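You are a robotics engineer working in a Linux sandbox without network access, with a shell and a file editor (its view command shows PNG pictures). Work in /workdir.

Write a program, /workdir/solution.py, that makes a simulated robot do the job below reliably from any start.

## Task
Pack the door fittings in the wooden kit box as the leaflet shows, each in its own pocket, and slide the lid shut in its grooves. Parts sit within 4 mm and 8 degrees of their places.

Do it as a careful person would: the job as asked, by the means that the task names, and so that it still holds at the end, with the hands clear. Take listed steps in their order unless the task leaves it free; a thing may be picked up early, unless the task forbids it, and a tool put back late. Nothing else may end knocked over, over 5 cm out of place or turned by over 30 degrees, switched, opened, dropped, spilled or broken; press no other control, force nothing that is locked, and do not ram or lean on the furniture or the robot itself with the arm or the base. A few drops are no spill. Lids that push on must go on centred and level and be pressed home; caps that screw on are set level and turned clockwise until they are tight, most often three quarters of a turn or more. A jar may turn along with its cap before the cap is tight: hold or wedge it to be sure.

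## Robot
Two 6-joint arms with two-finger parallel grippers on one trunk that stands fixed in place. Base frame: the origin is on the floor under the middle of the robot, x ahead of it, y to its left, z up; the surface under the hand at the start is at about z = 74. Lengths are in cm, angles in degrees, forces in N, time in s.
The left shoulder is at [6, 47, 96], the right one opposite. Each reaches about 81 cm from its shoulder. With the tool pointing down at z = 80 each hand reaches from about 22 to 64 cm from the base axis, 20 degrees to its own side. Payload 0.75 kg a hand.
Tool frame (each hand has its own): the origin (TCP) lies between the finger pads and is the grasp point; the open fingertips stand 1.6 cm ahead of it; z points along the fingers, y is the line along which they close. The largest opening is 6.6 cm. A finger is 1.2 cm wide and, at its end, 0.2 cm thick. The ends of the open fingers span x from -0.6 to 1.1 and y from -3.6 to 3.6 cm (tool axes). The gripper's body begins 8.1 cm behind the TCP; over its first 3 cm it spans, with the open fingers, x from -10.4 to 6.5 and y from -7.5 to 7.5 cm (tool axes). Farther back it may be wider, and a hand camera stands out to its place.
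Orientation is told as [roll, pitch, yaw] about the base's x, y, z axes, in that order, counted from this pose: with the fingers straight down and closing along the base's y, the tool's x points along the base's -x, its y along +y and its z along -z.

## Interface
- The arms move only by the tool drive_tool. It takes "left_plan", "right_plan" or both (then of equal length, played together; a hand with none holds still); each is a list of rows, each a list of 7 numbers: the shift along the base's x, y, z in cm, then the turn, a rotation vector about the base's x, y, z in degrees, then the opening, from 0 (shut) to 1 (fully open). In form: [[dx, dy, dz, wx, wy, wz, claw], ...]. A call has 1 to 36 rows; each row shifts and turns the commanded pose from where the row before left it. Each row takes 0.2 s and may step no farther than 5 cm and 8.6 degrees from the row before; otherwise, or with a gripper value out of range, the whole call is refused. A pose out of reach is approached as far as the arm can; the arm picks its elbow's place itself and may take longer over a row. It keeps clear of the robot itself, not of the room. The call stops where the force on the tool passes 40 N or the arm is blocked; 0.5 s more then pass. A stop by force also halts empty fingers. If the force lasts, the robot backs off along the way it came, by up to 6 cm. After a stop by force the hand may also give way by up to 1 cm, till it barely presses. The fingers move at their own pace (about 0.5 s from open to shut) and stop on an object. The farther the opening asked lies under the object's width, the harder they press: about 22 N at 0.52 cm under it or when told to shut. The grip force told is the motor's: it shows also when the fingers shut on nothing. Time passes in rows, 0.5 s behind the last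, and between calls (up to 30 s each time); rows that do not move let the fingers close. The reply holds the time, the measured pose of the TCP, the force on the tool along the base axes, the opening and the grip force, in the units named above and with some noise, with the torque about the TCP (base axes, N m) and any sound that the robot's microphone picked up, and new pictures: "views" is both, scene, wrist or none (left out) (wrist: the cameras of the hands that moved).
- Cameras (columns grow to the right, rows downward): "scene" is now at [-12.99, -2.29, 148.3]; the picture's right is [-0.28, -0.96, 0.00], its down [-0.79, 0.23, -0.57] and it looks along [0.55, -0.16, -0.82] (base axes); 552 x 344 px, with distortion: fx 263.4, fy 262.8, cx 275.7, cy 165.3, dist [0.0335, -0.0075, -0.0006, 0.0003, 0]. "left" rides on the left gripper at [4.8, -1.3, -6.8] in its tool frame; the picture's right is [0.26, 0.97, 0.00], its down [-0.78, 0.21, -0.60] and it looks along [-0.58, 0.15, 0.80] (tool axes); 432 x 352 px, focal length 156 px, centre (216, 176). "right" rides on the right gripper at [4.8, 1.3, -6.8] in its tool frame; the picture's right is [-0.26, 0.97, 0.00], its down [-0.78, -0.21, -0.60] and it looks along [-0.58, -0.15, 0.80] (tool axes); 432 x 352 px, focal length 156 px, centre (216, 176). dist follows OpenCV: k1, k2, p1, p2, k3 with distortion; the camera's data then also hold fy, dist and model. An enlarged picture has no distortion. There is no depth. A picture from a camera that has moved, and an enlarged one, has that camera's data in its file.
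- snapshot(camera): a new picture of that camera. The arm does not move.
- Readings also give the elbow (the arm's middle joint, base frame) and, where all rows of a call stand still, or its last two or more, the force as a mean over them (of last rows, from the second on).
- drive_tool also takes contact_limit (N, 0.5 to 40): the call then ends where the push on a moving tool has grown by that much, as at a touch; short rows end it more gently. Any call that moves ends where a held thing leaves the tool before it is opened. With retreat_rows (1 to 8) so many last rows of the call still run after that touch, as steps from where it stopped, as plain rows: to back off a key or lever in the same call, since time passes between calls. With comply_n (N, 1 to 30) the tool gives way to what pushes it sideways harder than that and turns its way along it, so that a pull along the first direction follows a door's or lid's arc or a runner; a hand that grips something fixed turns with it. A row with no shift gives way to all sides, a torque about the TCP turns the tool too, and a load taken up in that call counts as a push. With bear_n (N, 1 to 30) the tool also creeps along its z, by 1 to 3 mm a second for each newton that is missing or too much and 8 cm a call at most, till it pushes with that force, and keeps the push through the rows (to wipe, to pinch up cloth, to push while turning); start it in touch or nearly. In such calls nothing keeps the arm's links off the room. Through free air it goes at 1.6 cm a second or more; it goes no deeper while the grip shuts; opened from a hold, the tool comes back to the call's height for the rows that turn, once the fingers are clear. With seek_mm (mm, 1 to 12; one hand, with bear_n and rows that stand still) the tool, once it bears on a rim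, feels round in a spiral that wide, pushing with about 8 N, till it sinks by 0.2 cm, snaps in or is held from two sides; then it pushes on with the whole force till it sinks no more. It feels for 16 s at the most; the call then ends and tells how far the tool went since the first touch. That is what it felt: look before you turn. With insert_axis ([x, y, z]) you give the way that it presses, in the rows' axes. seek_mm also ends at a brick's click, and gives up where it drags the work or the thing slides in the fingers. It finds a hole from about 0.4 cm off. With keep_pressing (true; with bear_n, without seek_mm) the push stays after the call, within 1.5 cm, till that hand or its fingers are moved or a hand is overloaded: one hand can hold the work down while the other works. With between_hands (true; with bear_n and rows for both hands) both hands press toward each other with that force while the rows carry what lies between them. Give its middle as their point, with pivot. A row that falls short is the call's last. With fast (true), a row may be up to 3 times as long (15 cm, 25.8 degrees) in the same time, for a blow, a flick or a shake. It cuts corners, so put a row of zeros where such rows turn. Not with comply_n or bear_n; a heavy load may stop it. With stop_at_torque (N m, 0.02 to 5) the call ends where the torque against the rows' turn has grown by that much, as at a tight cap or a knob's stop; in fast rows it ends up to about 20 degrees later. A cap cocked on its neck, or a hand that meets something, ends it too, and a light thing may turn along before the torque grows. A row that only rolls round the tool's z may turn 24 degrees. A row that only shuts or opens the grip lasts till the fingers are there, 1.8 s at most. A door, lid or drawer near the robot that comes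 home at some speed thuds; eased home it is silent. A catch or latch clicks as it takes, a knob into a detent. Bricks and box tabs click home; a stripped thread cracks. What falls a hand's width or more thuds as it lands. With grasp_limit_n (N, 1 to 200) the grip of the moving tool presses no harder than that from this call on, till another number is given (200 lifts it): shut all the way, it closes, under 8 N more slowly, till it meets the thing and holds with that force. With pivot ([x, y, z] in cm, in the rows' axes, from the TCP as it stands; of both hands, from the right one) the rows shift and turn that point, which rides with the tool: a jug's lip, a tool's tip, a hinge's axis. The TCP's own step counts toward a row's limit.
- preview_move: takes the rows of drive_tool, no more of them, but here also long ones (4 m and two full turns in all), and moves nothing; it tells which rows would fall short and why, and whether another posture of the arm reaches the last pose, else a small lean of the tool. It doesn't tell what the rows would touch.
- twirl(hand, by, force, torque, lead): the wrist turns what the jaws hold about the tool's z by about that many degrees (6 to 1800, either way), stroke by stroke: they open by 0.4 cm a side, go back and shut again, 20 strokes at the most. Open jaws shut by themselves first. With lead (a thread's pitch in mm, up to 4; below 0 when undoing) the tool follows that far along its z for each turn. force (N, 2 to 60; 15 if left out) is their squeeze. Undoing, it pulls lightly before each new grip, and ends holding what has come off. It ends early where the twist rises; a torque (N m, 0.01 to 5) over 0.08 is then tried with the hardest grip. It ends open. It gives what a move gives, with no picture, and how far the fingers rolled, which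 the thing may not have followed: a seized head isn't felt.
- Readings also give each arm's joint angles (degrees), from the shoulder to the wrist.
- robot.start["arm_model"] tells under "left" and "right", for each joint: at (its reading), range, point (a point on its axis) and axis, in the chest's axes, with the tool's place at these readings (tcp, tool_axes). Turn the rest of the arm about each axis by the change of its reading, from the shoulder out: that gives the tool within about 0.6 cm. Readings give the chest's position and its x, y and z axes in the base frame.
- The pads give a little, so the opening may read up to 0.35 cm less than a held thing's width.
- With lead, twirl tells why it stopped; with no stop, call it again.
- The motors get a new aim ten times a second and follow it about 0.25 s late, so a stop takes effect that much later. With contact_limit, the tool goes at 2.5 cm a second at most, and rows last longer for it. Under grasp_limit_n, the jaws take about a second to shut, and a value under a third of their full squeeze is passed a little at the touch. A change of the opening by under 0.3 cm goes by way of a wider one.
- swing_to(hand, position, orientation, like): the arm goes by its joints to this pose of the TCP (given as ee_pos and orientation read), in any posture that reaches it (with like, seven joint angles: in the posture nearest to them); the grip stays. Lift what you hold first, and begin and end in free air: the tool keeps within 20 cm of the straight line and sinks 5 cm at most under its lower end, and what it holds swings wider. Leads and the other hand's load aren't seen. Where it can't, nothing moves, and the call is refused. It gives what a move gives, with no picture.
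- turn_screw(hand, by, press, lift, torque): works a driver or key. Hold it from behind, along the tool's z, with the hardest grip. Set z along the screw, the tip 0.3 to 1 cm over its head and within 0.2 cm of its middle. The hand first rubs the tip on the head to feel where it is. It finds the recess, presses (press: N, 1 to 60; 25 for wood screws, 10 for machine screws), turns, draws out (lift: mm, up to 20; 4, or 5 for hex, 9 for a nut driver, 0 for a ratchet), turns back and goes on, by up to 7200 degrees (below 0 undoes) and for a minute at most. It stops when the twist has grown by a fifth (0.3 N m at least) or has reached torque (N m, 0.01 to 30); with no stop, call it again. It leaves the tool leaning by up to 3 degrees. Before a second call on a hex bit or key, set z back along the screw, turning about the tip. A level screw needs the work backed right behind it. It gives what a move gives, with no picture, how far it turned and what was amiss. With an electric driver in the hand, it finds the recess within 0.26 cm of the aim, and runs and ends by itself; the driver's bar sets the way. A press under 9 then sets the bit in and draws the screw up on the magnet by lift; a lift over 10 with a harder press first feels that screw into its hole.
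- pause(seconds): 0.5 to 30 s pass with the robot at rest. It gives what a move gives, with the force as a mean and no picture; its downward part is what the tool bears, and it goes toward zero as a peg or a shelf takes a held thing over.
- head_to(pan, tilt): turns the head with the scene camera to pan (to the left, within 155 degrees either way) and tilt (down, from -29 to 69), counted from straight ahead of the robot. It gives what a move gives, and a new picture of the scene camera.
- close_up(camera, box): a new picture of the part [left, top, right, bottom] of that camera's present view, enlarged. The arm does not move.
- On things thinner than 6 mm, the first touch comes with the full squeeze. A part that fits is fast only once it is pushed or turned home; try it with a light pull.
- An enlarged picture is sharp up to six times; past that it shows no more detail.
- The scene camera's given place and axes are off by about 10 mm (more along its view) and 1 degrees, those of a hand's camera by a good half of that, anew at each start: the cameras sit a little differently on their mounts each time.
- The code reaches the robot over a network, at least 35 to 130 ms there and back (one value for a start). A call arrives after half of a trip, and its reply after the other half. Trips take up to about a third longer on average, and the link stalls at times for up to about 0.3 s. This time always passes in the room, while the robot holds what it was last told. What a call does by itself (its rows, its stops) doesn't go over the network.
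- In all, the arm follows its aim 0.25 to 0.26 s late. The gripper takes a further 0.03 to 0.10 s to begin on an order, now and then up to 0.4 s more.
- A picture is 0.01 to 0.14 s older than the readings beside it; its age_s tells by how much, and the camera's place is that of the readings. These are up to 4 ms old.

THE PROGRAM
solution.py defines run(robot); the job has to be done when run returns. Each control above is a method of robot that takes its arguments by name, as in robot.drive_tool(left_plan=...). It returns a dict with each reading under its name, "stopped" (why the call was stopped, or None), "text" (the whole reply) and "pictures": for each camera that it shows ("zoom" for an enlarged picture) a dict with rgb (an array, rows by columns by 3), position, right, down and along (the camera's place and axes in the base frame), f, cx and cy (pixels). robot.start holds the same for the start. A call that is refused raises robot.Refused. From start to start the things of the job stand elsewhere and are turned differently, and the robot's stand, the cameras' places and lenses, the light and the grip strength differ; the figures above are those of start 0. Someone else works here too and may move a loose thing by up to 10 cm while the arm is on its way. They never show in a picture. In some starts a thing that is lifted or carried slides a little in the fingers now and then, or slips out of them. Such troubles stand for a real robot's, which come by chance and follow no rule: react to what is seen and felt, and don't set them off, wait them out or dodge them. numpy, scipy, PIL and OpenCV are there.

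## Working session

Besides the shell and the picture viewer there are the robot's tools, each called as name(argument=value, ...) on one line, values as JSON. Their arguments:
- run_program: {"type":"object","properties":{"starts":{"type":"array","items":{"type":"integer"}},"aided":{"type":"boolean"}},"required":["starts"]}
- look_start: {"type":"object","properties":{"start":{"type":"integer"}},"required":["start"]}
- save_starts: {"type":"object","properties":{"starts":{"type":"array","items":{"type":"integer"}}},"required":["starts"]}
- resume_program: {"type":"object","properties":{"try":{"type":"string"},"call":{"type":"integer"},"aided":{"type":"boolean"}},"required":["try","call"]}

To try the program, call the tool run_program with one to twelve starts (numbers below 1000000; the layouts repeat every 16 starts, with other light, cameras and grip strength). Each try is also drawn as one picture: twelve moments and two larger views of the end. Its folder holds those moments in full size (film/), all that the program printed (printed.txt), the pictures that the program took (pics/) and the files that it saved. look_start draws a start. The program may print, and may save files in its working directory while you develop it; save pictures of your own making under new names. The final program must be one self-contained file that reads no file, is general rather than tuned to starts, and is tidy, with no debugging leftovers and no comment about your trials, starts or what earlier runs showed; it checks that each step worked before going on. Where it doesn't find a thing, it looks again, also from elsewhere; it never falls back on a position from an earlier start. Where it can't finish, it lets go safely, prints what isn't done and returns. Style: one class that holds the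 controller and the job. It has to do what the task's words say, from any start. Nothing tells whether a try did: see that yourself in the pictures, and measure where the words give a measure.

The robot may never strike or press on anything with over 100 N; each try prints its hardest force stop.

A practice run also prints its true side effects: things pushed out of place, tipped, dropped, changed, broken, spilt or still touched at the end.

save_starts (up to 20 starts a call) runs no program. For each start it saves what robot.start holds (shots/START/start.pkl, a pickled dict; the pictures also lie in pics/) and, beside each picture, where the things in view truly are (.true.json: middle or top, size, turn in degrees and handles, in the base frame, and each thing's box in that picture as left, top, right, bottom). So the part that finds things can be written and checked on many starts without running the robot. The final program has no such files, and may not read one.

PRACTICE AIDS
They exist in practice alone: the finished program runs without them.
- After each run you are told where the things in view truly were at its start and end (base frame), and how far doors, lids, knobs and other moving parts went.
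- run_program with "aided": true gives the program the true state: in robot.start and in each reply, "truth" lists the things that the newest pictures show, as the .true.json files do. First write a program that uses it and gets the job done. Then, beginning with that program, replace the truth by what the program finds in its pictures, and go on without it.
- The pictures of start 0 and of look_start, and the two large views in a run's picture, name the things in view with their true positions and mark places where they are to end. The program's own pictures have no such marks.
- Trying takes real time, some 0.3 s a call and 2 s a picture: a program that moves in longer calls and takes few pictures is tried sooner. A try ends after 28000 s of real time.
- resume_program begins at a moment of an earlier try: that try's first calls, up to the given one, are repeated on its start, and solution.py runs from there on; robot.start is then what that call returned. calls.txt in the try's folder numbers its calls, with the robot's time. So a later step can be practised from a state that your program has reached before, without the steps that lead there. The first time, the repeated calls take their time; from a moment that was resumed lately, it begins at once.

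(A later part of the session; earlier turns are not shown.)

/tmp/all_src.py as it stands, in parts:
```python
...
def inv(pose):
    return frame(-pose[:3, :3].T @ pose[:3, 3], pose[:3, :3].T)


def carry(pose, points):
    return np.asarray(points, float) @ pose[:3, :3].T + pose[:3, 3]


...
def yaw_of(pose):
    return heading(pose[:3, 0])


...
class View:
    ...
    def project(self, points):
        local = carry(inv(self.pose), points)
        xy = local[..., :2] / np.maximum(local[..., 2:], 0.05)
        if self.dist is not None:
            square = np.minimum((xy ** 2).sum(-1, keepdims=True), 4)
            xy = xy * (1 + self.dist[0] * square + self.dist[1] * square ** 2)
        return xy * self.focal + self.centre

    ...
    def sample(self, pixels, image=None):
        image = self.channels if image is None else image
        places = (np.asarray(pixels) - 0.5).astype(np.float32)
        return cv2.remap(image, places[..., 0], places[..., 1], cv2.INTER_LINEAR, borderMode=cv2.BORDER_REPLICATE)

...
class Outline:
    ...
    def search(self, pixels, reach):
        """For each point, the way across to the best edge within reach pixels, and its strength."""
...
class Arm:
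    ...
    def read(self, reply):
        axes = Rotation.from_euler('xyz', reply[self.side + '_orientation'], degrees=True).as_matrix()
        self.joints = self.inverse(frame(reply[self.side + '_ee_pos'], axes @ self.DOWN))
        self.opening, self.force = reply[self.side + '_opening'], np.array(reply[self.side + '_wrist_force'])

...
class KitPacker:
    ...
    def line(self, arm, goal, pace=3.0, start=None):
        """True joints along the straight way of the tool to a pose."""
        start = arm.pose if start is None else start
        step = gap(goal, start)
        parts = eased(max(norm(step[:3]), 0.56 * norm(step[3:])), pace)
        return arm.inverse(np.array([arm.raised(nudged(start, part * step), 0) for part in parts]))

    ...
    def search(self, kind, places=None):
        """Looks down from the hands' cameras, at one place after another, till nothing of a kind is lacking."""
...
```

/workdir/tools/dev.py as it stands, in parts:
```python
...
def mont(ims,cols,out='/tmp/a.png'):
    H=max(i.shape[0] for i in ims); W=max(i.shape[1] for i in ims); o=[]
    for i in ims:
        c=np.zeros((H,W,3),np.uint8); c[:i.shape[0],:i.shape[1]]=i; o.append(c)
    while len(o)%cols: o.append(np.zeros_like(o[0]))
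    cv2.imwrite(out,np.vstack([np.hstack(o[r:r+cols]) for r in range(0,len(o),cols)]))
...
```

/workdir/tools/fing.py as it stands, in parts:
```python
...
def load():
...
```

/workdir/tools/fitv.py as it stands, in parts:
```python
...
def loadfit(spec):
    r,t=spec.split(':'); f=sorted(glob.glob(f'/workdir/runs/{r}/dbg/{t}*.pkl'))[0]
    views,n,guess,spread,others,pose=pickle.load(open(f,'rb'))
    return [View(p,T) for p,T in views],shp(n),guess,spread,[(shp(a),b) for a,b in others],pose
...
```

```bash
cd /workdir; cat exp/dev.py exp/e7.py exp/e6.py; cat src/f_planning.py
```

```text
import sys, pickle, time, json, os, io, traceback
np.set_printoptions(suppress=True,precision=2,linewidth=190)
CFG=json.load(open('/workdir/dev.json'))
OUT=open('out.txt','w'); os.makedirs('dbg',exist_ok=True)
class Rec:
    def __init__(s,robot): s.r=robot; s.start=robot.start; s.Refused=robot.Refused; s.log=[]; s.n=0; s.last=robot.start; s.truth=robot.start.get('truth')
    def __getattr__(s,n):
        f=getattr(s.r,n)
        def g(**kw):
            r=f(**kw); s.n+=1; s.log.append((s.n,n,kw,{k:v for k,v in r.items() if k!='pictures'}))
            if 'left_ee_pos' in r: s.last=r
            if r.get('truth'): s.truth=r['truth']
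            if r['stopped']: say('  STOP',r['stopped'])
            return r
        return g
R=None
def say(*a): print(f"[{R.n} {R.last['t']:.0f}]",*a,file=OUT); OUT.flush()
KINDS=[BOX,LID,RACK,SCREW,GUIDE,DISC,STOP,WAX,SPACER]
class PK(pickle.Pickler):
    def persistent_id(s,o):
        if isinstance(o,Kind): return ('k',KINDS.index(o))
        if isinstance(o,type) and globals().get(o.__name__) is o and o.__module__==__name__: return ('c',o.__name__)
class UP_(pickle.Unpickler):
    def persistent_load(s,p): return KINDS[p[1]] if p[0]=='k' else globals()[p[1]]
def small(v): return dict({k:x for k,x in v.picture.items() if k!='rgb'},rgb=np.clip(v.rgb+.5,0,255).astype(np.uint8)),v.pose
_Fit=Fit; FITS=[0]
class Fit(_Fit):
    def __init__(s,views,shape,guess,spread,others=(),**kw):
        t0=time.process_time(); super().__init__(views,shape,guess,spread,others,**kw); FITS[0]+=1
        name=lambda sh:next((KINDS.index(k) for k in KINDS if k.shape is sh),None)
        n=name(shape); s.tag=f"{R.n:03d}_{FITS[0]:03d}_{'fingers' if n is None else KINDS[n].name.split()[-1]}"
        if CFG.get('fits',1) and tuple(views[0].size)==views[0].picture['rgb'].shape[1::-1] and views[0].size[0]<600 and sys._getframe(1).f_code.co_name!='fitted':
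            op=lambda sh:-1 if sh is HAND_BULK else -2 if sh is FOREARM_BULK else -3 if sh is PLATFORM else 2*sh.pieces[0].corners[:,1].min()
            pickle.dump(([small(v) for v in views],n if n is not None else float(op(shape)),guess,s.spread,[(name(sh) if name(sh) is not None else float(op(sh)),p) for sh,p in others],s.pose),open(f'dbg/{s.tag}.pkl','wb'))
            say('    fit',s.tag,f'{s.share:.2f}',s.found,gap(s.pose,guess))
def kind_of(t): return ([x for x in KINDS if x.name in t['name']]+[None])[0]
def slim(w):
    w=copy.copy(w); w.view=w.rgb=None; w.scene=[]; w.points=np.float32(w.points); w.values=np.uint8(w.values); w.light=None; return w
def checkpoint(k,*extra):
    PK(open(f'dbg/ck{R.n}.pkl','wb')).dump(({a:(slim(b) if a=='whole' else b) for a,b in k.__dict__.items() if a not in('robot','picture')},extra)); say('CK',R.n,*[e for e in extra if isinstance(e,(str,int))])
def traced(name,show=None):
    f=getattr(KitPacker,name)
    def g(self,*a,**kw):
        r=f(self,*a,**kw)
        if show: say('  '+name,show(self,r,*a))
        return r
    setattr(KitPacker,name,g)
tilt=lambda T:int(angle_between(T[:3,2],-UP))
traced('grip',lambda s,r,arm,th,seen,m:f"{th.kind.name} at {th.place} {arm.side} cost {m.cost:.1f} tilt {tilt(arm.pose)} final {m.final} op {m.opening:.1f}->{arm.opening} held-plan {gap(arm.held,inv(m.grip))}")
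traced('settle',lambda s,r,arm,goal,*a:f"miss(tool) {gap(goal,arm.pose)[:3]@goal[:3,:3]} {gap(goal,arm.pose)[3:]}")
_ov=KitPacker.overview
def _overview(self,*a):
    v=_ov(self,*a); p,pose=small(v); cv2.imwrite(f'dbg/over{R.n}.png',p.pop('rgb')[:,:,::-1]); pickle.dump((p,pose),open(f'dbg/over{R.n}.pkl','wb')); return v
KitPacker.overview=_overview
def true_of(k,thing):
    T=[t for t in (R.truth or []) if kind_of(t) is thing.kind]
    return min(T,key=lambda t:norm(np.array(t['centre'])-thing.place)) if T else None
def report(k):
    o=[]
    for th in k.things:
        t=true_of(k,th)
        if t and th.seat is None:
            e=norm((th.place-t['centre'])[:2]); o.append(f"{th.kind.name.split()[-1]}:{e:.1f}"+(str(th.place) if e>1.5 else ''))
    say('stock',' '.join(o),'lacking',[(x.name,k.lacking(x)) for x in KINDS if k.lacking(x)])
def told_true(s,r,arm,th,seat,*a):
    t=true_of(s,th); bx=true_of(s,s.box); o=f"{th.kind.name} seated {th.seat is not None}"
    if t and bx: o+=f" TRUE {carry(inv(flat(*bx['centre'][:2],74,bx['yaw'])),t['centre'])-seat[:3,3]} yaw {wrap(t['yaw']-bx['yaw']):.0f} tilt {t['tilt']}"
    return o
traced('inspect',told_true)
traced('lid_spot',lambda s,r,*a:f"{r[:2,3]} {yaw_of(r):.0f} inland {s.inland().at(r[:3,3]):.1f} room {s.elbow_room([s.lid]).at(carry(r,LID.shape.corners)).min():.1f}")
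def told_lid(s,r,*a):
    t=true_of(s,s.lid); bx=true_of(s,s.box); L=s.lid_in_box(); o=f"nose {carry(L,(0,8.9,0))-(0,-9.4,LEDGE)} rot {rotvec(L)} box {s.box.place[:2]} {yaw_of(s.box.pose):.1f}"
    if t and bx: o+=f" TRUE {carry(inv(flat(*bx['centre'][:2],74,bx['yaw'])),t['centre'])+(0,18.3,-1.2-LEDGE)} {t['yaw']-bx['yaw']} {t['tilt']}"
    return o
traced('watch_lid',told_lid)
traced('set_down',lambda s,r,arm,goal:f"{goal[:3,3]} {yaw_of(goal):.0f}")
traced('search',lambda s,r,kind,*a:f"{kind.name} lacking {s.lacking(kind)}")
_T=Trouble
class Trouble(_T):
    def __init__(s,m):
        super().__init__(m); say('TROUBLE',m,'in',[f.name for f in traceback.extract_stack()[-5:-1]])
def blank(R):
    if not CFG.get('ck'): return KitPacker(R)
    k=KitPacker.__new__(KitPacker); k.robot=R; k.picture=None; return k
def resume(k):
    d,extra=UP_(open(CFG['ck'],'rb')).load(); k.__dict__.update(d); [setattr(t,'seat',min((x for _,x in SEATS),key=lambda x:norm(x[:3,3]-t.seat[:3,3]))) for t in k.things if t.seat is not None]; R.n=int(CFG['ck'].split('ck')[-1][:-4]); return extra
def run(robot):
    global R
    R=Rec(robot); t0=time.time()
    try: main(R)
    except BaseException: say(traceback.format_exc()[-900:]); print('EXC',traceback.format_exc()[-150:])
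    finally: pickle.dump(R.log,open('dbg/log.pkl','wb')); say('END real',round(time.time()-t0),'cpu',round(time.process_time()))
def told_packing(s,r):
    bx=true_of(s,s.box); o=[]
    if not bx: return ''
    for kind,seat in SEATS:
        B=flat(*bx['centre'][:2],74,yaw_of(s.box.pose)); T=[t for t in R.truth if kind_of(t) is kind]
        if not T: o.append(kind.name+' unseen'); continue
        t=min(T,key=lambda t:norm(carry(inv(B),t['centre'])-seat[:3,3])); e=carry(inv(B),t['centre'])-seat[:3,3]
        if norm(e)>.3 or t['tilt']>5: o.append(f"{kind.name} {e} tilt {t['tilt']}")
    return f"empty {len(s.empty_seats())} TRUE-OFF {o}"
traced('check_packing',told_packing)
_pack=KitPacker.pack
def pack(s,kind,seat):
    if not s.missed and not any(a.load for a in s.arms): checkpoint(s,'pack')
    return _pack(s,kind,seat)
KitPacker.pack=pack
def main(R):
    k=blank(R); stage='start'
    if CFG.get('ck'):
        stage=resume(k)[0]
        if getattr(k,'panorama',None) is None: k.panorama=View(R.head_to(pan=-14, tilt=50)['pictures']['scene'])
    if stage=='start':
        k.persist(k.calibrate); say('cal',k.box.place,k.lid.place); report(k); checkpoint(k,'room')
    if stage in('start','room'): k.persist(k.make_room); report(k)
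    if CFG.get('stop')=='room': return
    for _ in range(3):
        for kind,seat in k.empty_seats(): k.persist(k.pack,kind,seat)
        k.persist(k.check_packing)
        if not k.empty_seats(): break
    checkpoint(k,'lid'); k.persist(k.close_lid); say('DONE')
_sink=KitPacker.sink
def sink(s,arm,tool,rim,lowest):
    h=gap(arm.pose,tool); n=R.n; r=_sink(s,arm,tool,rim,lowest); t=true_of(s,arm.load); bx=true_of(s,s.box)
    say('  sink',arm.load.kind.name.split()[-1],r,R.n-n,'hover',h[:2],'end',gap(arm.pose,tool),f'rim {rim:.2f} lift {lowest}','Fz',arm.force[2],'tilt',t and t['tilt']); return r
KitPacker.sink=sink
_sits=KitPacker.sits
def sits(kind,pose,seat,*a):
    r=_sits(kind,pose,seat,*a); j=1 if kind is SCREW else 2; say('  sits',r,pose[:3,3]-seat[:3,3],int(wrap(angle_between(pose[:3,j],seat[:3,j]),180))); return r
KitPacker.sits=staticmethod(sits)
def main(R):
    k=blank(R); first=0
    if CFG.get('ck'): first=resume(k)[1]
    else:
        k.persist(k.calibrate); say('cal',k.box.place,k.lid.place); report(k); checkpoint(k,'lid',-2)
        first=-2
    if first<-1: k.persist(k.set_lid_aside); checkpoint(k,'draw',-1)
    if first<0: k.persist(k.draw_box); report(k)
    for i,(kind,seat) in list(enumerate(SEATS))[max(first,0):CFG.get('last',14)]:
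        checkpoint(k,'pack',i); k.persist(k.pack,kind,seat)
    for a in k.arms: k.park(a)
    checkpoint(k,'lid',14)


# ---------------------------------------------------------------- planning

class Chart:
    """Values on a grid of the table; rows run along x and columns along y."""

    def __init__(self, low, high, cell, value):
        self.low, self.cell = np.array(low, float), cell
        self.values = np.full(np.ceil((np.array(high) - self.low) / cell).astype(int), value, np.float32)

    def cells(self, points):
        cells = ((np.asarray(points)[..., :2] - self.low) / self.cell).astype(int)
        return tuple(np.clip(cells[..., k], 0, self.values.shape[k] - 1) for k in (0, 1))

    def at(self, points):
        return self.values[self.cells(points)]

    def with_values(self, values):
        chart = Chart(self.low, self.low, self.cell, 0)
        chart.values = values
        return chart

    def spots(self):
        return self.low + self.cell * (np.moveaxis(np.indices(self.values.shape), 0, -1) + 0.5)


class Ground(Chart):
    """The heights of all that stands round a place, to tell how much room a hand would have."""
    MARGINS = np.array([0.1, 0.25, 0.45, 0.7, 1.1])

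    def __init__(self, things, clutter, middle, half=20.0, cell=0.1):
        super().__init__(middle[:2] - half, middle[:2] + half, cell, 0)
        spots = self.spots()
        self.values[:] = clutter.at(spots)
        for thing in things:
            for piece in thing.kind.shape.pieces:
                rows, columns = self.cells(carry(thing.pose, piece.corners))
                part = np.s_[rows.min():rows.max() + 1, columns.min():columns.max() + 1]
                tops = piece.tops(thing.pose, spots[part].reshape(-1, 2))
                self.values[part] = np.maximum(self.values[part], tops.reshape(spots[part].shape[:2]))
        self.grown = [cv2.dilate(self.values, cv2.getStructuringElement(cv2.MORPH_ELLIPSE, (size, size)))
                      for size in 2 * np.round(self.MARGINS / cell).astype(int) + 1]

    def room(self, tools, openings):
        """The margin that the hand keeps at each of many poses; zero where it would hit something."""
        points = hand_at(openings) @ tools[:, :3, :3].transpose(0, 2, 1) + tools[:, None, :3, 3]
        cells, room = self.cells(points), np.zeros(len(tools))
        for margin, heights in zip(self.MARGINS, self.grown):
            room[(points[..., 2] > heights[cells] - 0.2).all(1)] = margin
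        return room

    def lift(self, points):
        """How far points must rise to clear everything below and beside them."""
        return (self.grown[-1][self.cells(points)] - points[:, 2]).max()


class Site:
    """Places where a thing may be, and what each grip would cost there with each arm.

    poses holds one row for each place, of poses that all count as the same.
    """

    def __init__(self, arms, poses, grips, widths, ground, fussy=1.0):
        tools = poses[:, :, None] @ grips
        tilt = np.degrees(np.arccos(np.clip(-tools[..., 2, 2], -1, 1)))
        roll = np.degrees(np.arcsin(np.minimum(np.abs(tools[..., 2, 1]), 1)))
        usable = (tilt < 62) & (roll < 38)
        strains = np.full((len(arms),) + usable.shape, np.inf)
        strains[:, usable] = [arm.strain(tools[usable]) for arm in arms]
        usable &= strains.min(0) < 1
        rooms = np.zeros(usable.shape)
        rooms[usable] = ground.room(tools[usable], np.broadcast_to(widths, usable.shape)[usable] + SLACK)
        alike = np.array([np.einsum('...ij,ij', tools[..., :3, :3], arm.pose[:3, :3]) for arm in arms])
        costs = (4 * strains ** 2 + 0.2 * (3 - alike) + fussy * (tilt / 25) ** 2 + (roll / 18) ** 2
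                 + 0.6 / np.maximum(rooms, 0.01) - 0.5)
        costs[(strains >= 1) | (rooms == 0)] = np.inf
        self.poses, self.widths, self.rooms = poses, widths, rooms
        self.choices, self.costs = costs.argmin(2), costs.min(2)

    def pose(self, arm, place, grip):
        return self.poses[place, self.choices[arm, place, grip]]

    def room(self, arm, place, grip):
        return self.rooms[place, self.choices[arm, place, grip], grip]


class Move:
    """The first leg of the cheapest way from a start to an end, by way of stages where a thing is gripped anew."""
    REGRIP = 7.0

    def __init__(self, arms, kind, start, end, stages=()):
        sites = [end] + list(stages)
        costs = np.concatenate([site.costs for site in sites], 1)
        places = [(site, place) for site in sites for place in range(len(site.poses))]
        staged = np.array([site is not end for site, _ in places])
        onward = np.where(staged, np.inf, 0.0)
        for _ in range(4 if stages else 0):
            by_grip = (costs + onward[:, None]).min(1, keepdims=True) + kind.costs
            onward = np.where(staged, (costs + by_grip).min((0, 2)) + self.REGRIP, 0.0)
        total = start.costs + kind.costs + costs + onward[:, None]
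        arm, place, grip = np.unravel_index(total.argmin(), total.shape)
        site, place = places[place]
        self.cost, self.arm, self.final = total.min(), arms[arm], site is end
        self.grip, self.width = kind.grips[grip], kind.widths[grip]
        self.start, self.goal = start.pose(arm, 0, grip), site.pose(arm, place, grip)
        spare = start.room(arm, 0, grip) * (0.4 if abs((self.start @ self.grip)[2, 1]) > 0.1 else 1.0)
        self.opening = min(start.widths[grip] + SLACK + spare, 6.6)
```

```bash
cd /workdir; cat src/g_finding.py | head -250; sed -n 1,127p src/a_geometry.py | grep -A1 '^def ' | grep -v '^--' | head -70
```

```text
# ---------------------------------------------------------------- finding things from above

GREY, DARK, WHITE, WOOD, YELLOW, RED, BLUE = range(7)
MAIN_COLOURS = {BOX: WOOD, LID: WOOD, RACK: WOOD, WAX: YELLOW, DISC: WHITE,
                STOP: DARK, SPACER: DARK, SCREW: DARK, GUIDE: GREY}


def colour_of(red, green, blue):
    """Sorts shares of the table's red, green and blue into a few colours."""
    light, tint = (red + green + blue) / 3, np.log((red + 0.04) / (np.maximum(blue, 0) + 0.04))
    return np.select([(red > 1.7 * green + 0.03) & (tint > 0.5), tint > 0.8, tint > 0.27, light < 0.48,
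                      tint < -0.2, light > 1.25], [RED, YELLOW, WOOD, DARK, BLUE, WHITE], GREY)


def blurred(values, weights, size):
    """The weighted mean of values round each cell."""
    step = max(1, int(size / 2))
    small = [cv2.GaussianBlur(cv2.resize(np.float32(part), None, fx=1 / step, fy=1 / step,
                                         interpolation=cv2.INTER_AREA), (0, 0), size / step)
             for part in (values * weights[..., None], weights)]
    mean = (small[0] + 1e-7 * values[weights > 0].mean(0)) / (small[1][..., None] + 1e-7)
    return cv2.resize(np.float32(mean), weights.shape[::-1], interpolation=cv2.INTER_LINEAR)


def grown(mask, cells):
    cells = int(round(cells))
    disk = cv2.getStructuringElement(cv2.MORPH_ELLIPSE, (2 * abs(cells) + 1,) * 2)
    return (cv2.dilate if cells > 0 else cv2.erode)(mask.astype(np.uint8), disk) > 0


def patches(mask, least):
    """The connected parts of a mask that have at least a number of cells."""
    labels = ndimage.label(mask)[0]
    return mask & (np.bincount(labels.ravel()) >= least)[labels]


def hull_of(mask):
    hull = cv2.convexHull(np.argwhere(mask)[:, ::-1].astype(np.int32))
    return cv2.fillConvexPoly(np.zeros(mask.shape, np.uint8), hull, 1) > 0


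class TopView(Chart):
    """A picture laid on the table's plane. Its values are colours, judged against the table nearby.

    Unknown cells tell nothing about further things: they lie off the table or show a known thing.
    """
    DOUBT = 0.35

    def __init__(self, view, low, high, cell, table=None):
        super().__init__(low, high, cell, 0)
        self.view, self.origin, self.scene = view, view.pose[:3, 3], []
        self.points = np.dstack([self.spots(), np.full(self.values.shape, TABLE_Z)])
        pixels = view.project(self.points)
        self.shown = view.inside(pixels, 1)
        self.rgb = view.sample(pixels, cv2.GaussianBlur(view.rgb, (0, 0), 0.5)) + 1
        self.table = None if table is None else table.at(self.points) > 0
        self.find_table()
        self.cards = self.find_cards()
        self.covered = np.zeros_like(self.table)
        self.unknown = ~grown(self.table & self.shown, -0.2 / cell) | self.cards

    def find_table(self):
        """Spreads out from the commonest grey, following the light, to find the bare table."""
        x, y, _ = np.moveaxis(self.points, -1, 0)
        middle, given = (np.abs(x - 48) < 18) & (np.abs(y + 5) < 38) & self.shown, self.table is not None
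        shade = np.median(self.rgb[middle & (np.ptp(self.rgb, axis=2) < 0.3 * self.rgb.mean(2))], axis=0)
        for _ in range(8):
            red, green, blue = np.moveaxis(self.rgb / shade, -1, 0)
            self.values, self.light = colour_of(red, green, blue), np.log((red + green + blue) / 3)
            plain = (np.abs(np.log(red / blue)) < 0.11) & (np.abs(self.light) < 0.17) & self.shown
            yellow = (self.values == YELLOW) & (self.light > -0.25)
            self.line = grown(yellow & grown(yellow.sum(0, keepdims=True) * self.cell > 9, 2), 0.5 / self.cell)
            core = grown(plain | self.line, -1)
            labels = ndimage.label(core)[0]
            self.bare = grown(labels == np.argmax(np.bincount(labels[middle], minlength=2)[1:]) + 1, 1)
            self.table = self.table if given else self.squared(self.bare)
            self.plain = grown(patches(core & self.table, 8 / self.cell ** 2), 1)
            shade = blurred(self.rgb, self.plain & ~self.line, 3.5 / self.cell)

    def squared(self, mask):
        """All behind the front edge of a mask and right of its left edge, the two being square to each other."""
        corners = self.low + self.cell * (cv2.convexHull(np.argwhere(mask).astype(np.int32))[:, 0] + 0.5)
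        turns = np.array([rot((0, 0, yaw))[:2, :2] for yaw in np.arange(-10, 10.1, 0.2)])
        turn = turns[((corners - (30, -10)) @ turns)[..., 0].min(1).argmax()]
        spots, corners = self.spots() @ turn, corners @ turn
        return (spots[..., 0] >= corners[:, 0].min()) & (spots[..., 1] <= corners[:, 1].max())

    def find_cards(self):
        """Where leaflets show: they are large and white."""
        white = grown((self.values == WHITE) & self.table, 0.3 / self.cell)
        labels, count = ndimage.label(patches(white, 55 / self.cell ** 2))
        return np.any([labels < 0] + [hull_of(labels == label + 1) for label in range(count)], axis=0)

    def likeness(self, shape, pose, margin):
        """The window of cells round a thing, where it would show in them, and in which colours."""
        corners = carry(pose, shape.corners) - self.origin
        shadow = self.origin + corners * (TABLE_Z - self.origin[2]) / np.minimum(corners[:, 2:], -1)
        rows, columns = self.cells(np.array([shadow.min(0) - margin, shadow.max(0) + margin]))
        window = np.s_[rows[0]:rows[1] + 1, columns[0]:columns[1] + 1]
        rays = unit(self.points[window] - self.origin)
        depth, look = cast([(shape, pose)], self.origin, rays.reshape(-1, 3))
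        light, warmth = np.nan_to_num(look).T.reshape(2, *rays.shape[:2])
        colours = colour_of(light + warmth / 2, light, light - warmth / 2)
        return window, np.isfinite(depth).reshape(light.shape), colours

    def explain(self, shape, pose, open_topped=False, margin=1.0):
        """Takes note of a known thing. Others may still show on top of an open one."""
        window, shown, colours = self.likeness(shape, pose, margin)
        explained = grown(shown, 0.35 / self.cell)
        self.covered[window] |= explained
        if open_topped:
            alike = [grown(shown & (colours == colour), 0.35 / self.cell) & (self.values[window] == colour)
                     for colour in np.unique(colours[shown])]
            explained &= np.any(alike + [~grown(shown, -0.2 / self.cell)], axis=0)
        self.unknown[window] |= explained
        self.scene.append((shape, pose))

    def evidence(self, kind):
        """For each colour that a thing may have, how far each cell speaks for it."""
        def signs(sure, akin):
            return np.float32(np.select([self.unknown, sure, akin], [self.DOUBT, 1.0, 0.1], -0.6))

        seen = self.values
        pale = np.isin(seen, (GREY, WHITE, BLUE))
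        if kind.shape.shiny:
            odd = signs(pale & (np.abs(self.light) > 0.1) & ~self.line, pale | self.line)
            return {GREY: odd, WHITE: odd}
        warm, dark = np.isin(seen, (WOOD, YELLOW, RED)), seen == DARK
        size = (1.4 if kind is SCREW else 3.0) / self.cell
        broad = grown(grown(grown((self.light < -0.5) & ~warm & ~self.covered, 1), -size), size + 1)
        return {GREY: signs(pale & ~self.bare, pale), WHITE: signs(seen == WHITE, pale & (self.light > 0.1)),
                DARK: signs(dark & ~broad, (self.light < -0.4) & (seen != WOOD) & ~broad),
                WOOD: signs(seen == WOOD, warm | dark),
                YELLOW: signs(seen == RED if kind is STOP else warm & ~self.bare, warm | dark)}

    def match(self, kind, pose, layers, reach):
        """Slides a thing's likeness about a pose. Returns how well it matches at best, and where."""
        window, shown, colours = self.likeness(kind.shape, pose, 0.8)
        if shown.sum() < 10:
            return -1.0, pose
        pad = int(reach / self.cell)
        cells = np.ix_(*(np.clip(np.arange(part.start - pad, part.stop + pad), 0, size - 1)
                         for part, size in zip(window, self.values.shape)))

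        def slid(layer, mask):
            return cv2.matchTemplate(np.float32(layer), np.float32(mask), cv2.TM_CCORR)

        ring = grown(shown, 0.7 / self.cell) & ~grown(shown, 0.3 / self.cell)
        scores = -0.7 * slid(layers[MAIN_COLOURS[kind]][cells] == 1, ring / max(ring.sum(), 1))
        for colour in layers.keys() & set(colours[shown]):
            scores += slid(layers[colour][cells], (shown & (colours == colour)) / shown.sum())
        best = np.unravel_index(scores.argmax(), scores.shape)
        return scores[best], shifted(pose, (*(self.cell * (np.array(best) - pad)), 0))

    def seeds(self, kind, layers):
        """The middles of the patches that have a small thing's main colour. A large one is sought all over."""
        if not kind.small:
            return [(x, y, TABLE_Z) for x, y in ((50, -25), (50, 20), (35, -72))[:3 if kind is LID else 2]]
        size = 0.4 * kind.radius / self.cell
        soft = cv2.GaussianBlur(np.float32(layers[MAIN_COLOURS[kind]] == 1), (0, 0), size)
        peaks = (soft == ndimage.maximum_filter(soft, int(3 * size))) & (soft > (0.09 if kind is SCREW else 0.25))
        labels, count = ndimage.label(peaks)
        seeds = [self.points[part][0, 0] for part in ndimage.find_objects(labels, count)]
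        return [seed for seed in seeds if seed[1] > self.low[1] + 10]

    def likely_poses(self, kind, seed, layers, rest):
        """The pose near a seed in which a thing matches best, and the best that faces the other way."""
        place = self.origin + (seed - self.origin) * (1 - rest[2, 3] / (self.origin[2] - TABLE_Z))
        yaws = np.array(kind.yaws(rest, 15))
        trials = [self.match(kind, flat(*place[:2], TABLE_Z, yaw) @ rest, layers,
                             0.7 * kind.radius + 0.5 if kind.small else 25)
                  for yaw in yaws]
        scores = np.array([score for score, _ in trials])
        opposite = np.abs(wrap(yaws - yaws[scores.argmax()])) > 140
        return [max((self.match(kind, nudged(trials[best][1], (0, 0, 0, 0, 0, turn)), layers, 0.2 * kind.radius)
                     for turn in (0, -7, -3.5, 3.5, 7)), key=lambda trial: trial[0])
                for best in {scores.argmax(), (scores + 0.2 * opposite).argmax()} if scores[best] > 0.25]

    def supported(self, kind, pose):
        """A pose found on the table, slid along the line of sight till it lies in view on the known things."""
        bases = [(shape, place) for shape, place in self.scene if kind.small and shape in (BOX.shape, RACK.shape)]
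        ray = (self.origin - pose[:3, 3]) / (self.origin[2] - pose[2, 3])
        for rise in (0, 0.6, 2.0):
            points = carry(shifted(pose, rise * ray), np.vstack([k * kind.shape.corners[::3] for k in (0.3, 0.7)]))
            tops = np.max([0 * points[:, 0]] + [piece.tops(place, points[:, :2]) for shape, place in bases
                                                for piece in shape.pieces], 0)
            hidden = cast(bases, self.origin, unit(points - self.origin))[0] < norm(points - self.origin)
            if np.percentile(tops, 75) < TABLE_Z + rise + 0.2 and hidden.mean() < 0.75:
                return shifted(pose, ray * (1.5 if kind is SCREW and rise == 2.0 else rise))
        return pose

    def fitted(self, kind, pose):
        """The pose corrected by the edges in the picture, and the share of these that was found."""
        turn = 0.01 if len(kind.yaws(pose, 15)) == 1 else 5
        sizes = (0.25, 0.25, 0.01, 0.01, 0.01, turn) if kind.small else (0.6, 0.6, 0.01, 0.01, 0.01, 2)
        near = [(shape, place) for shape, place in self.scene if norm(place[:3, 3] - pose[:3, 3]) < 26]
        fit = Fit([self.view.around(carry(pose, kind.shape.corners))], kind.shape, pose,
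                  spread_about(frame(pose[:3, 3]), pose, sizes), near)
        return fit.pose, fit.share

    def hides(self, thing):
        window, shown, _ = self.likeness(thing.kind.shape, thing.pose, 0.2)
        return shown.sum() < 10 or self.unknown[window][shown].mean() > (0.45 if thing.kind.small else 0.8)

    def confirms(self, thing):
        """Whether a thing still lies where it was."""
        score, pose = self.match(thing.kind, thing.pose, self.evidence(thing.kind), 0.7)
        pose, share = self.fitted(thing.kind, pose)
        step = gap(pose, thing.pose)
        return score + 0.6 * share > 0.75 and share > 0.4 and norm(step[:2]) < 0.8 and abs(step[5]) < 8

    def find(self, kind, count=1, any_way_up=False):
        """Up to a number of things of a kind, the clearest first."""
        found, trials = [], {}
        while len(found) < count:
            layers = self.evidence(kind)
            seeds = [tuple(seed) for seed in self.seeds(kind, layers)]
            for seed in set(seeds) - trials.keys():
                fits = [(score - 0.05 * (rest is not kind.rests[0]), *self.fitted(kind, self.supported(kind, pose)))
                        for rest in kind.rests[:None if any_way_up else 1]
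                        for score, pose in self.likely_poses(kind, np.array(seed), layers, rest)]
                trials[seed] = [(score + 0.6 * share, pose) for score, pose, share in fits if share > 0.35]
            merit, pose = max((trial for seed in seeds for trial in trials[seed]),
                              key=lambda trial: trial[0], default=(0, None))
            if merit < 0.8:
                break
            found.append(Thing(kind, pose))
            self.explain(kind.shape, pose, kind is RACK)
            trials = {seed: trial for seed, trial in trials.items() if norm(seed - pose[:3, 3]) > 3 * kind.radius}
        return found

    def heights(self):
        """A guess at the heights of what has not been explained: low things, and leaflets at the back."""
        odd = self.table & ~grown(self.covered, 0.6 / self.cell)
        low = grown(grown(odd & ((self.values != GREY) & ~self.line | ~self.shown), -1), 1)
        labels = ndimage.label(grown(grown(low & self.shown | self.cards, 2.5 / self.cell), -2.5 / self.cell))[0]
        tall = np.any([self.cards] + [hull_of(labels == label) for label in set(labels[-1]) - {0}], axis=0)
        tall &= self.points[..., 0] > 62
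        return np.select([tall & odd | tall & (self.points[..., 0] > 76), low], [25, 4], 0) + TABLE_Z
def rot(vector):
    return Rotation.from_rotvec(np.radians(vector)).as_matrix()
def rotvec(matrix):
    return np.degrees(Rotation.from_matrix(matrix[:3, :3]).as_rotvec())
def frame(place=(0, 0, 0), axes=None):
    pose = np.eye(4)
def flat(x, y, z, yaw):
    return frame((x, y, z), rot((0, 0, yaw)))
def inv(pose):
    return frame(-pose[:3, :3].T @ pose[:3, 3], pose[:3, :3].T)
def carry(pose, points):
    return np.asarray(points, float) @ pose[:3, :3].T + pose[:3, 3]
def shifted(pose, shift):
    return frame(pose[:3, 3] + shift, pose[:3, :3])
def nudged(pose, step):
    """The pose shifted by step[:3] and turned about its own origin by step[3:]."""
def gap(goal, pose):
    """The step that nudges pose onto goal."""
def spread_about(pivot, pose, sizes):
    """Nudges of a pose, as columns, that come of shifts along and turns about the axes of a pivot."""
def heading(vector):
    return np.degrees(np.arctan2(vector[1], vector[0]))
def yaw_of(pose):
    return heading(pose[:3, 0])
def angle_between(a, b):
    return np.degrees(np.arccos(np.clip(np.dot(a, b) / norm(a) / norm(b), -1, 1)))
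def wrap(angle, period=360.0):
    return (angle + period / 2) % period - period / 2
def norm(vectors):
    return np.linalg.norm(vectors, axis=-1)
def unit(vectors):
    return vectors / np.maximum(norm(vectors), 1e-9)[..., None]
def circle(x, y, radius, corners=32, phase=0.0):
    turn = np.radians(phase) + np.arange(corners) * 2 * np.pi / corners
def rectangle(x0, x1, y0, y1):
    return np.array([[x0, y0], [x1, y0], [x1, y1], [x0, y1]], float)
def prism(outline, z0, z1):
    return np.vstack([np.c_[outline, np.full(len(outline), z)] for z in (z0, z1)])
def block(x0, x1, y0, y1, z0, z1):
    return prism(rectangle(x0, x1, y0, y1), z0, z1)
def bevelled(x0, x1, y0, y1, z0, z1, bevel):
    return np.vstack([block(x0 + x, x1 - x, y0 + y, y1 - y, z0 + z, z1 - z) for x, y, z in bevel * (1 - np.eye(3))])
def turned(profile, corners=24, phase=0.0):
    """Corners of a round piece about z, from pairs of (z, radius)."""
def dotted(segments, spacing):
    """Points spread along line segments, and the direction at each."""
```

```bash
cd /workdir; cat tools/fitv.py tools/sum.py tools/ins.py; cat tools/dev.py | head -40; ls runs/024_start4/dbg | grep -E 'screw|rest' | head -30
```

```text
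# usage: fitv.py cols scale run:tag ...   draws fits
exec(open('/workdir/tools/dev.py').read())
KINDS=[BOX,LID,RACK,SCREW,GUIDE,DISC,STOP,WAX,SPACER]
def shp(n): return KINDS[n].shape if isinstance(n,int) else HAND_BULK if n==-1 else FOREARM_BULK if n==-2 else PLATFORM if n==-3 else fingers_shape(n)
def loadfit(spec):
    r,t=spec.split(':'); f=sorted(glob.glob(f'/workdir/runs/{r}/dbg/{t}*.pkl'))[0]
    views,n,guess,spread,others,pose=pickle.load(open(f,'rb'))
    return [View(p,T) for p,T in views],shp(n),guess,spread,[(shp(a),b) for a,b in others],pose
if __name__=='__main__':
    ims=[]
    for spec in sys.argv[3:]:
        raw=spec.endswith('!'); spec=spec.rstrip('!')
        V,sh,guess,spread,others,pose=loadfit(spec)
        ims.append(draw(V[-1],[] if raw else [(sh,pose,others)],float(sys.argv[2]),gain=float(os.environ.get('G',1.8))))
    mont(ims,int(sys.argv[1]))
import sys,glob,re,collections
for d in sorted(sum((glob.glob(f'/workdir/runs/{a}*') for a in sys.argv[1:]),[])):
    L=open(d+'/out.txt').read().splitlines()
    sinks=[l for l in L if '  sink' in l]; miss=collections.Counter(l.split()[3] for l in sinks if l.split()[4]=='False')
    print('==',d.split('/')[-1],L[-1],'DONE' if any('DONE' in l for l in L) else 'NOT DONE','grips',sum('  grip' in l for l in L),'landings missed',dict(miss))
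    n=0
    for l in L:
        if re.search('TROUBLE|STOP|check_packing|Error|lid_spot|seated False',l):
            n+=1
            if n<14: print('  ',l[:170])
    if n>=14: print('   ...',n)
# ins.py RUN... : per insertion: number of looks, mean est-true of the held part in the box, final est - seat
import sys; A=sys.argv[1:]; sys.argv=sys.argv[:1]; __name__='x'
exec(open('/workdir/tools/fitv.py').read())
for run in A:
    print(run); log={l[0]:l for l in pickle.load(open(f'runs/{run}/dbg/log.pkl','rb'))}; L=open(f'runs/{run}/out.txt').read().splitlines()
    box=None; rows=[]; done=set()
    for l in L:
        w=l.split(); n=int(w[0][1:]) if w and w[0][0]=='[' and w[0][1:].isdigit() else 0
        if '  grip' in l: rows=[]; side='left' if ' left ' in l else 'right'; n0=n; tilt=l.split('tilt')[1].split()[0]
        if '    fit' in l:
            views,k,guess,spread,others,pose=pickle.load(open(f'runs/{run}/dbg/{w[3]}.pkl','rb'))
            if k==0: box,bn=pose,n; continue
            if box is None or n!=bn+1 or n in done or not isinstance(k,int) or k<3: continue
            done.add(n); T=log[bn][3].get('truth') or []; tb=[t for t in T if 'box' in t['name']]; tp=[t for t in T if KINDS[k].name in t['name']]
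            if tb and tp:
                t=min(tp,key=lambda t:norm(np.array(t['centre'])-pose[:3,3])); B=flat(*tb[0]['centre'][:2],74,yaw_of(box)); e=carry(inv(B),t['centre']); E=(inv(box)@pose)[:3,3]
                seat=min((s for kk,s in SEATS if kk is KINDS[k]),key=lambda s:norm(s[:2,3]-E[:2])); rows.append(np.r_[E-e,E-seat[:3,3],float(w[4])]); kind=KINDS[k].name.split()[-1]
        if ('  inspect' in l or 'does not find' in l) and len(rows)>2:
            r=np.array(rows); f=lambda v:' '.join(f'{x:5.2f}' for x in v)
            print(f' {n0:3d} {kind:6s} {side[0]} t{tilt:2s} looks {len(r)-3:2d} share {r[1:-1,6].mean():.2f} est-true {f(r[1:-1,:3].mean(0))} | in {f(r[-2,3:6])} | free {f(r[-1,3:6])} {r[-1,6]}'); rows=[]
import sys, glob, json, pickle, os, time
sys.path.insert(0,'/workdir')
open('/tmp/all_src.py','w').write(_s:=''.join(open(_f).read() for _f in sorted(glob.glob('/workdir/src/[a-z]_*.py'))))
exec(compile(_s,'/tmp/all_src.py','exec'),globals())
np.set_printoptions(suppress=True,precision=2,linewidth=170)
def loadpic(f):
    c=json.load(open(f[:-4]+'.json')); c['rgb']=cv2.imread(f)[:,:,::-1]; return c
def draw(view,items,sc=2,gain=1.0,im=None):
    if im is None:
        im=cv2.resize((255*(view.rgb[:,:,::-1]/255)**(1/gain)).astype(np.uint8),None,fx=sc,fy=sc,interpolation=cv2.INTER_CUBIC)
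    for shape,pose,others in items:
        o=Outline(view,shape,pose,others,3000)
        if len(o.points)==0: continue
        px=view.project(carry(pose,o.points)); off,st=o.search(px,2)
        for p,a,b in zip(px,off,st):
            cv2.circle(im,(int((p[0]*sc-.5)*16),int((p[1]*sc-.5)*16)),10,(0,255,0) if abs(a)<1.2 and b>.2 else (0,0,255),-1,cv2.LINE_AA,4)
    return im
def mont(ims,cols,out='/tmp/a.png'):
    H=max(i.shape[0] for i in ims); W=max(i.shape[1] for i in ims); o=[]
    for i in ims:
        c=np.zeros((H,W,3),np.uint8); c[:i.shape[0],:i.shape[1]]=i; o.append(c)
    while len(o)%cols: o.append(np.zeros_like(o[0]))
    cv2.imwrite(out,np.vstack([np.hstack(o[r:r+cols]) for r in range(0,len(o),cols)]))
R0=np.diag([-1.,1,-1])
def tcp(r,h): return frame(r[h+'_ee_pos'],Rotation.from_euler('xyz',r[h+'_orientation'],degrees=True).as_matrix()@R0)
072_170_screw.pkl
072_171_screw.pkl
072_172_screw.pkl
072_173_screw.pkl
072_174_rest.pkl
072_175_screw.pkl
072_176_screw.pkl
074_177_screw.pkl
074_178_screw.pkl
074_179_screw.pkl
074_180_screw.pkl
074_181_rest.pkl
074_182_screw.pkl
078_184_screw.pkl
078_185_screw.pkl
080_187_screw.pkl
080_188_screw.pkl
083_190_screw.pkl
083_191_screw.pkl
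086_193_screw.pkl
086_194_screw.pkl
089_196_screw.pkl
089_197_screw.pkl
092_199_screw.pkl
092_200_screw.pkl
095_202_screw.pkl
095_203_screw.pkl
098_205_screw.pkl
098_206_screw.pkl
101_208_screw.pkl
```

```bash
cd /workdir; G=1.3 python3 tools/fitv.py 2 1.3 024_start4:072_174! 024_start4:072_174 024_start4:072_170 024_start4:074_181!; python3 - <<'E'
import json,glob
for n in range(16):
    f=glob.glob(f'/workdir/shots/{n}/pics/*scene.true.json')
    if not f: continue
    T=json.load(open(f[0])); T=T if isinstance(T,list) else T.get('things',T)
    print(n,[(t['centre'],t['yaw'],t['tilt']) for t in T if 'screw' in t['name'] and t['centre'][2]>74.9])
E
```

```text
0 [([54.6, 25.0, 75.2], 173.0, 60)]
1 []
2 [([58.2, 19.2, 76.0], -90.0, 0)]
3 [([48.3, 32.5, 76.0], -89.0, 0), ([48.4, 29.1, 76.0], -89.0, 0)]
4 [([53.2, 24.2, 76.0], -90.0, 0)]
5 []
6 []
7 []
8 []
9 [([53.0, 40.0, 76.0], -92.0, 0)]
10 []
11 []
12 []
13 [([48.2, 42.6, 76.0], -90.0, 0)]
14 [([53.2, 17.4, 76.0], -90.0, 0)]
15 [([55.3, 28.1, 76.0], -94.0, 0)]
```

View /tmp/a.png

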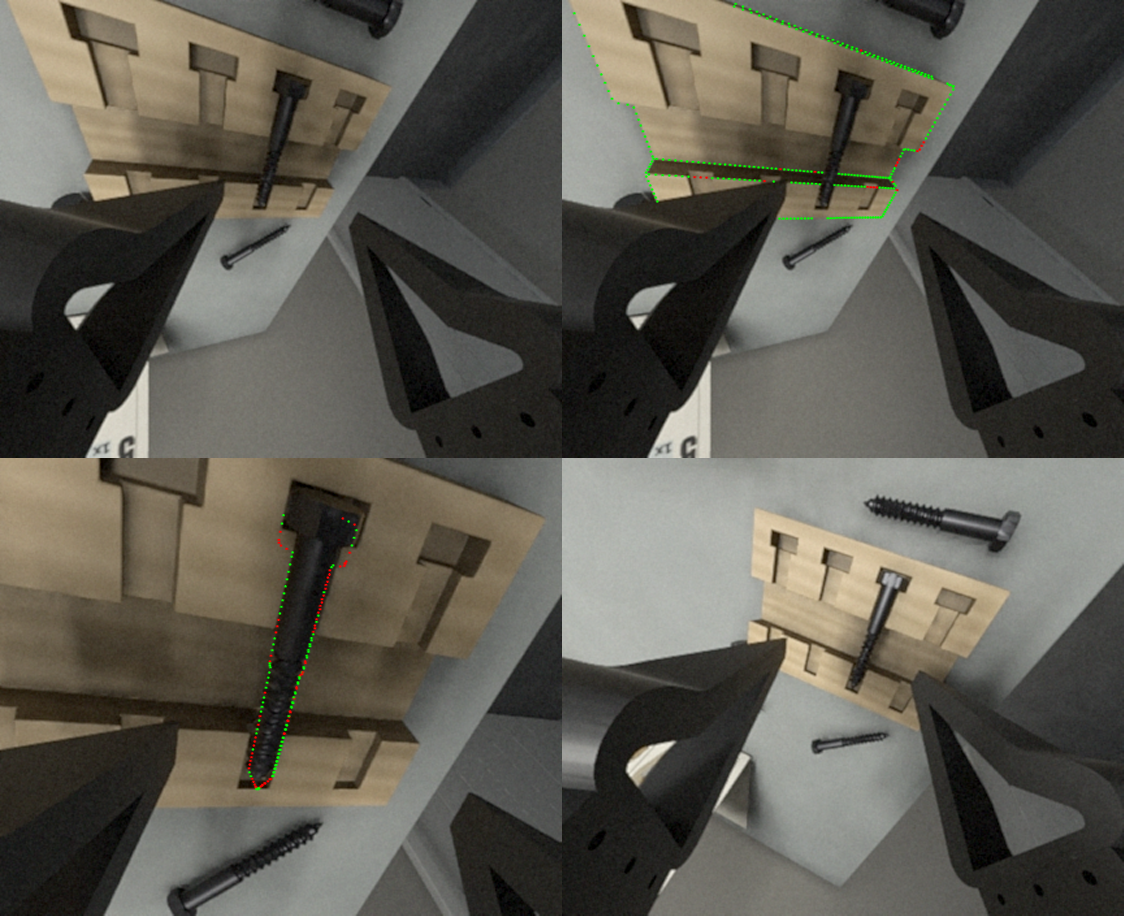

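```bash
cd /workdir; cat > /tmp/r.py <<'E'
__name__='x'
exec(open('/workdir/tools/fitv.py').read())
ims=[]
for spec in ('024_start4:072_174','024_start4:074_181'):
    V,sh,g,sp,o,pose=loadfit(spec); print(pose[:3,3],yaw_of(pose),carry(inv(pose),V[0].pose[:3,3]), carry(inv(pose),[53.2,24.2,76]))
    xs=np.arange(-8,8,.025); ys=np.arange(-5.5,5.5,.025)
    P=np.dstack([*np.meshgrid(xs,ys),np.full((len(ys),len(xs)),2.0)])
    im=np.uint8(np.clip(V[0].sample(V[0].project(carry(pose,P)),V[0].rgb)*1.4,0,255))[:,:,::-1].copy()
    for x in range(-8,8): cv2.line(im,(int((x+8)*40),0),(int((x+8)*40),439),(255,0,0) if x else (0,0,255),1)
    for y in range(-5,6): cv2.line(im,(0,int((y+5.5)*40)),(639,int((y+5.5)*40)),(255,0,0) if y else (0,0,255),1)
    ims.append(im)
mont(ims,2)
E
python3 /tmp/r.py
```

```text
[52.58 22.76 73.98] -89.70134721375813 [ 2.86 -5.29 12.39] [-1.42  0.62  2.03]
[52.55 22.65 73.89] -89.761842437882 [-2.9  -3.66 14.82] [-1.54  0.66  2.12]
```

View /tmp/a.png

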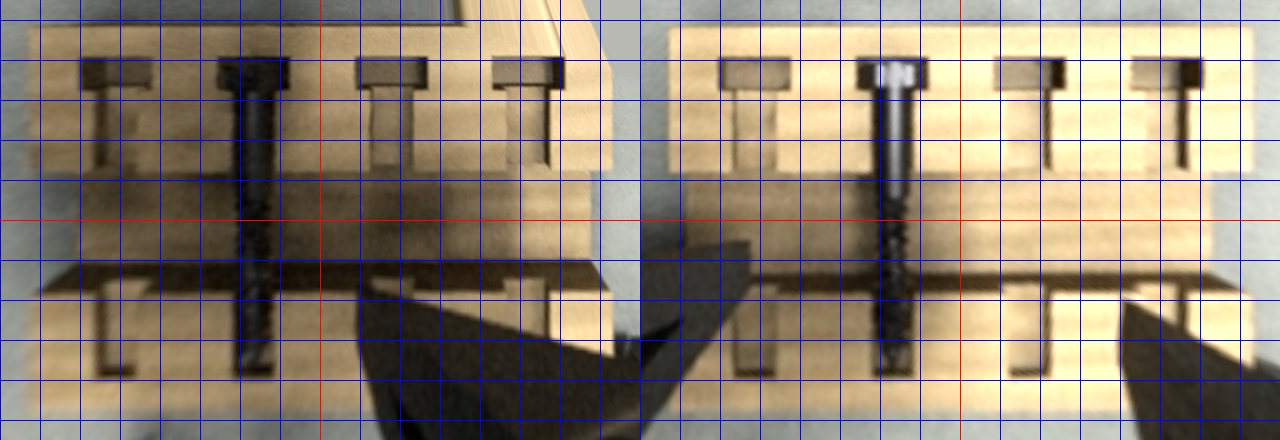

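```bash
cd /workdir; grep -h '  sink' runs/02[0-3]*/out.txt | python3 -c "
import sys,re,collections
D=collections.defaultdict(list)
for l in sys.stdin:
    w=l.split(); e=[float(x) for x in re.search(r'end \[(.*?)\]',l).group(1).split()]; rim=float(l.split('rim')[1].split()[0])
    D[(w[3],w[4],w[5])].append(round(e[2]-(rim if w[4]=='False' else 0),2))
for k in sorted(D): print(k,sorted(D[k]))
"
```

```text
('disc', 'False', '1') [-0.04]
('disc', 'True', '2') [0.03]
('disc', 'True', '3') [0.06]
('guide', 'True', '3') [-0.01]
('pot', 'True', '4') [-0.02]
('spacer', 'True', '3') [-0.09, -0.06]
('spacer', 'True', '4') [-0.06, 0.04]
('stop', 'True', '5') [-0.05, 0.05]
```

```bash
cd /workdir; grep -n -E 'TROUBLE|inspect|  grip' runs/024_start2/out.txt | cut -c1-170 | head -24; grep -n -E 'inspect' runs/024_start{1,6}/out.txt | grep screw | cut -c1-170
```

```text
42:[34 120]   grip wall spacer at [39.06  4.01 75.91] left cost 0.1 tilt 0 final True op 4.3->2.53 held-plan [ 0.05  0.   -0.19  0.    0.08  0.  ]
50:[45 143]   grip coach screw at [48.28 10.55 74.59] left cost 4.4 tilt 24 final True op 1.9->0.77 held-plan [ 0.1   0.    0.16 -0.    0.17 -0.  ]
58:[56 171]   grip track stop at [ 42.25 -36.54  75.8 ] right cost 0.1 tilt 0 final True op 4.1->2.35 held-plan [-0.04  0.   -0.08  0.    0.12  0.  ]
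64:[64 190]   grip lid at [ 41.1 -16.   74. ] right cost 0.2 tilt 0 final True op 3.3->1.54 held-plan [ 0.11  0.   -0.02  0.    0.23  0.  ]
68:[71 210]   grip box at [ 64.78 -11.16  74.  ] right cost 1.7 tilt 19 final True op 2.6->0.88 held-plan [ 0.02  0.   -0.01  0.    0.21  0.  ]
81:[84 243]   grip coach screw at [58.46 18.91 76.48] left cost 8.8 tilt 27 final True op 1.7->0.77 held-plan [ 0.05  0.   -0.01 -0.    0.27  0.  ]
97:[98 262]   inspect coach screw seated False TRUE [-0.14  0.13  0.  ] yaw 0 tilt 30
104:[102 272] TROUBLE the fingers missed the coach screw in ['pack', 'take', 'g', 'grip']
112:[114 297] TROUBLE the screw rest is not where it was in ['pack', 'take', 'sight_neighbours', 'sight']
115:[117 303]   grip coach screw at [69.68 22.86 74.59] left cost 10.7 tilt 30 final True op 1.9->0.77 held-plan [0.19 0.   0.17 0.   0.39 0.  ]
117:[118 310] TROUBLE the box is not where it was in ['insert', 'aim_at', 'find_box', 'sight']
127:[135 347] TROUBLE the screw rest is not where it was in ['pack', 'take', 'sight_neighbours', 'sight']
130:[138 352]   grip coach screw at [69.84 22.97 74.59] left cost 9.4 tilt 30 final True op 1.9->0.77 held-plan [0.23 0.   0.15 0.   0.33 0.  ]
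132:[139 359] TROUBLE stopped in row 31 (left hand): the held thing left the tool; the commanded pose is now the measured one in ['pack', 'insert', 'travel', 'follow']
141:[150 383] TROUBLE the coach screw is not where it was in ['pack', 'take', 'sight_neighbours', 'sight']
144:[153 390]   grip coach screw at [40.41 11.95 74.59] left cost 4.8 tilt 20 final True op 1.9->0.79 held-plan [0.11 0.   0.25 0.   0.07 0.  ]
164:[171 420] TROUBLE the box is not where it was in ['insert', 'aim_at', 'find_box', 'sight']
174:[188 454] TROUBLE the screw rest is not where it was in ['pack', 'take', 'sight_neighbours', 'sight']
177:[191 460]   grip coach screw at [51.22  5.54 74.59] left cost 4.8 tilt 20 final True op 1.9->0.77 held-plan [0.08 0.   0.16 0.   0.11 0.  ]
188:[200 479] TROUBLE the box is not where it was in ['insert', 'aim_at', 'find_box', 'sight']
200:[220 517]   grip coach screw at [50.76  5.83 74.59] left cost 5.1 tilt 20 final True op 1.7->0.79 held-plan [0.02 0.   0.16 0.   0.32 0.  ]
211:[230 537] TROUBLE the box is not where it was in ['insert', 'aim_at', 'find_box', 'sight']
223:[250 575]   grip coach screw at [51.12  5.91 74.59] left cost 4.8 tilt 20 final True op 1.9->0.79 held-plan [-0.    0.    0.21  0.    0.17  0.  ]
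234:[260 595] TROUBLE the box is not where it was in ['insert', 'aim_at', 'find_box', 'sight']
runs/024_start1/out.txt:92:[98 254]   inspect coach screw seated True TRUE [-0.1  -0.06  0.  ] yaw 0 tilt 24
runs/024_start1/out.txt:126:[136 338]   inspect coach screw seated True TRUE [ 0.1  -0.06  0.  ] yaw 0 tilt 0
runs/024_start1/out.txt:181:[198 466]   inspect coach screw seated True TRUE [ 0.   -0.06  0.  ] yaw 0 tilt 0
runs/024_start1/out.txt:226:[246 554]   inspect coach screw seated True TRUE [-0.1  -0.06  0.  ] yaw 0 tilt 0
runs/024_start6/out.txt:103:[103 262]   inspect coach screw seated True TRUE [-0.04  0.03  0.  ] yaw 0 tilt 0
runs/024_start6/out.txt:121:[119 291]   inspect coach screw seated True TRUE [0.06 0.18 0.  ] yaw 0 tilt 0
runs/024_start6/out.txt:140:[134 321]   inspect coach screw seated True TRUE [-0.14  0.03  0.  ] yaw 0 tilt 0
runs/024_start6/out.txt:168:[162 379]   inspect coach screw seated True TRUE [-0.04  0.28  0.2 ] yaw 0 tilt 7
```

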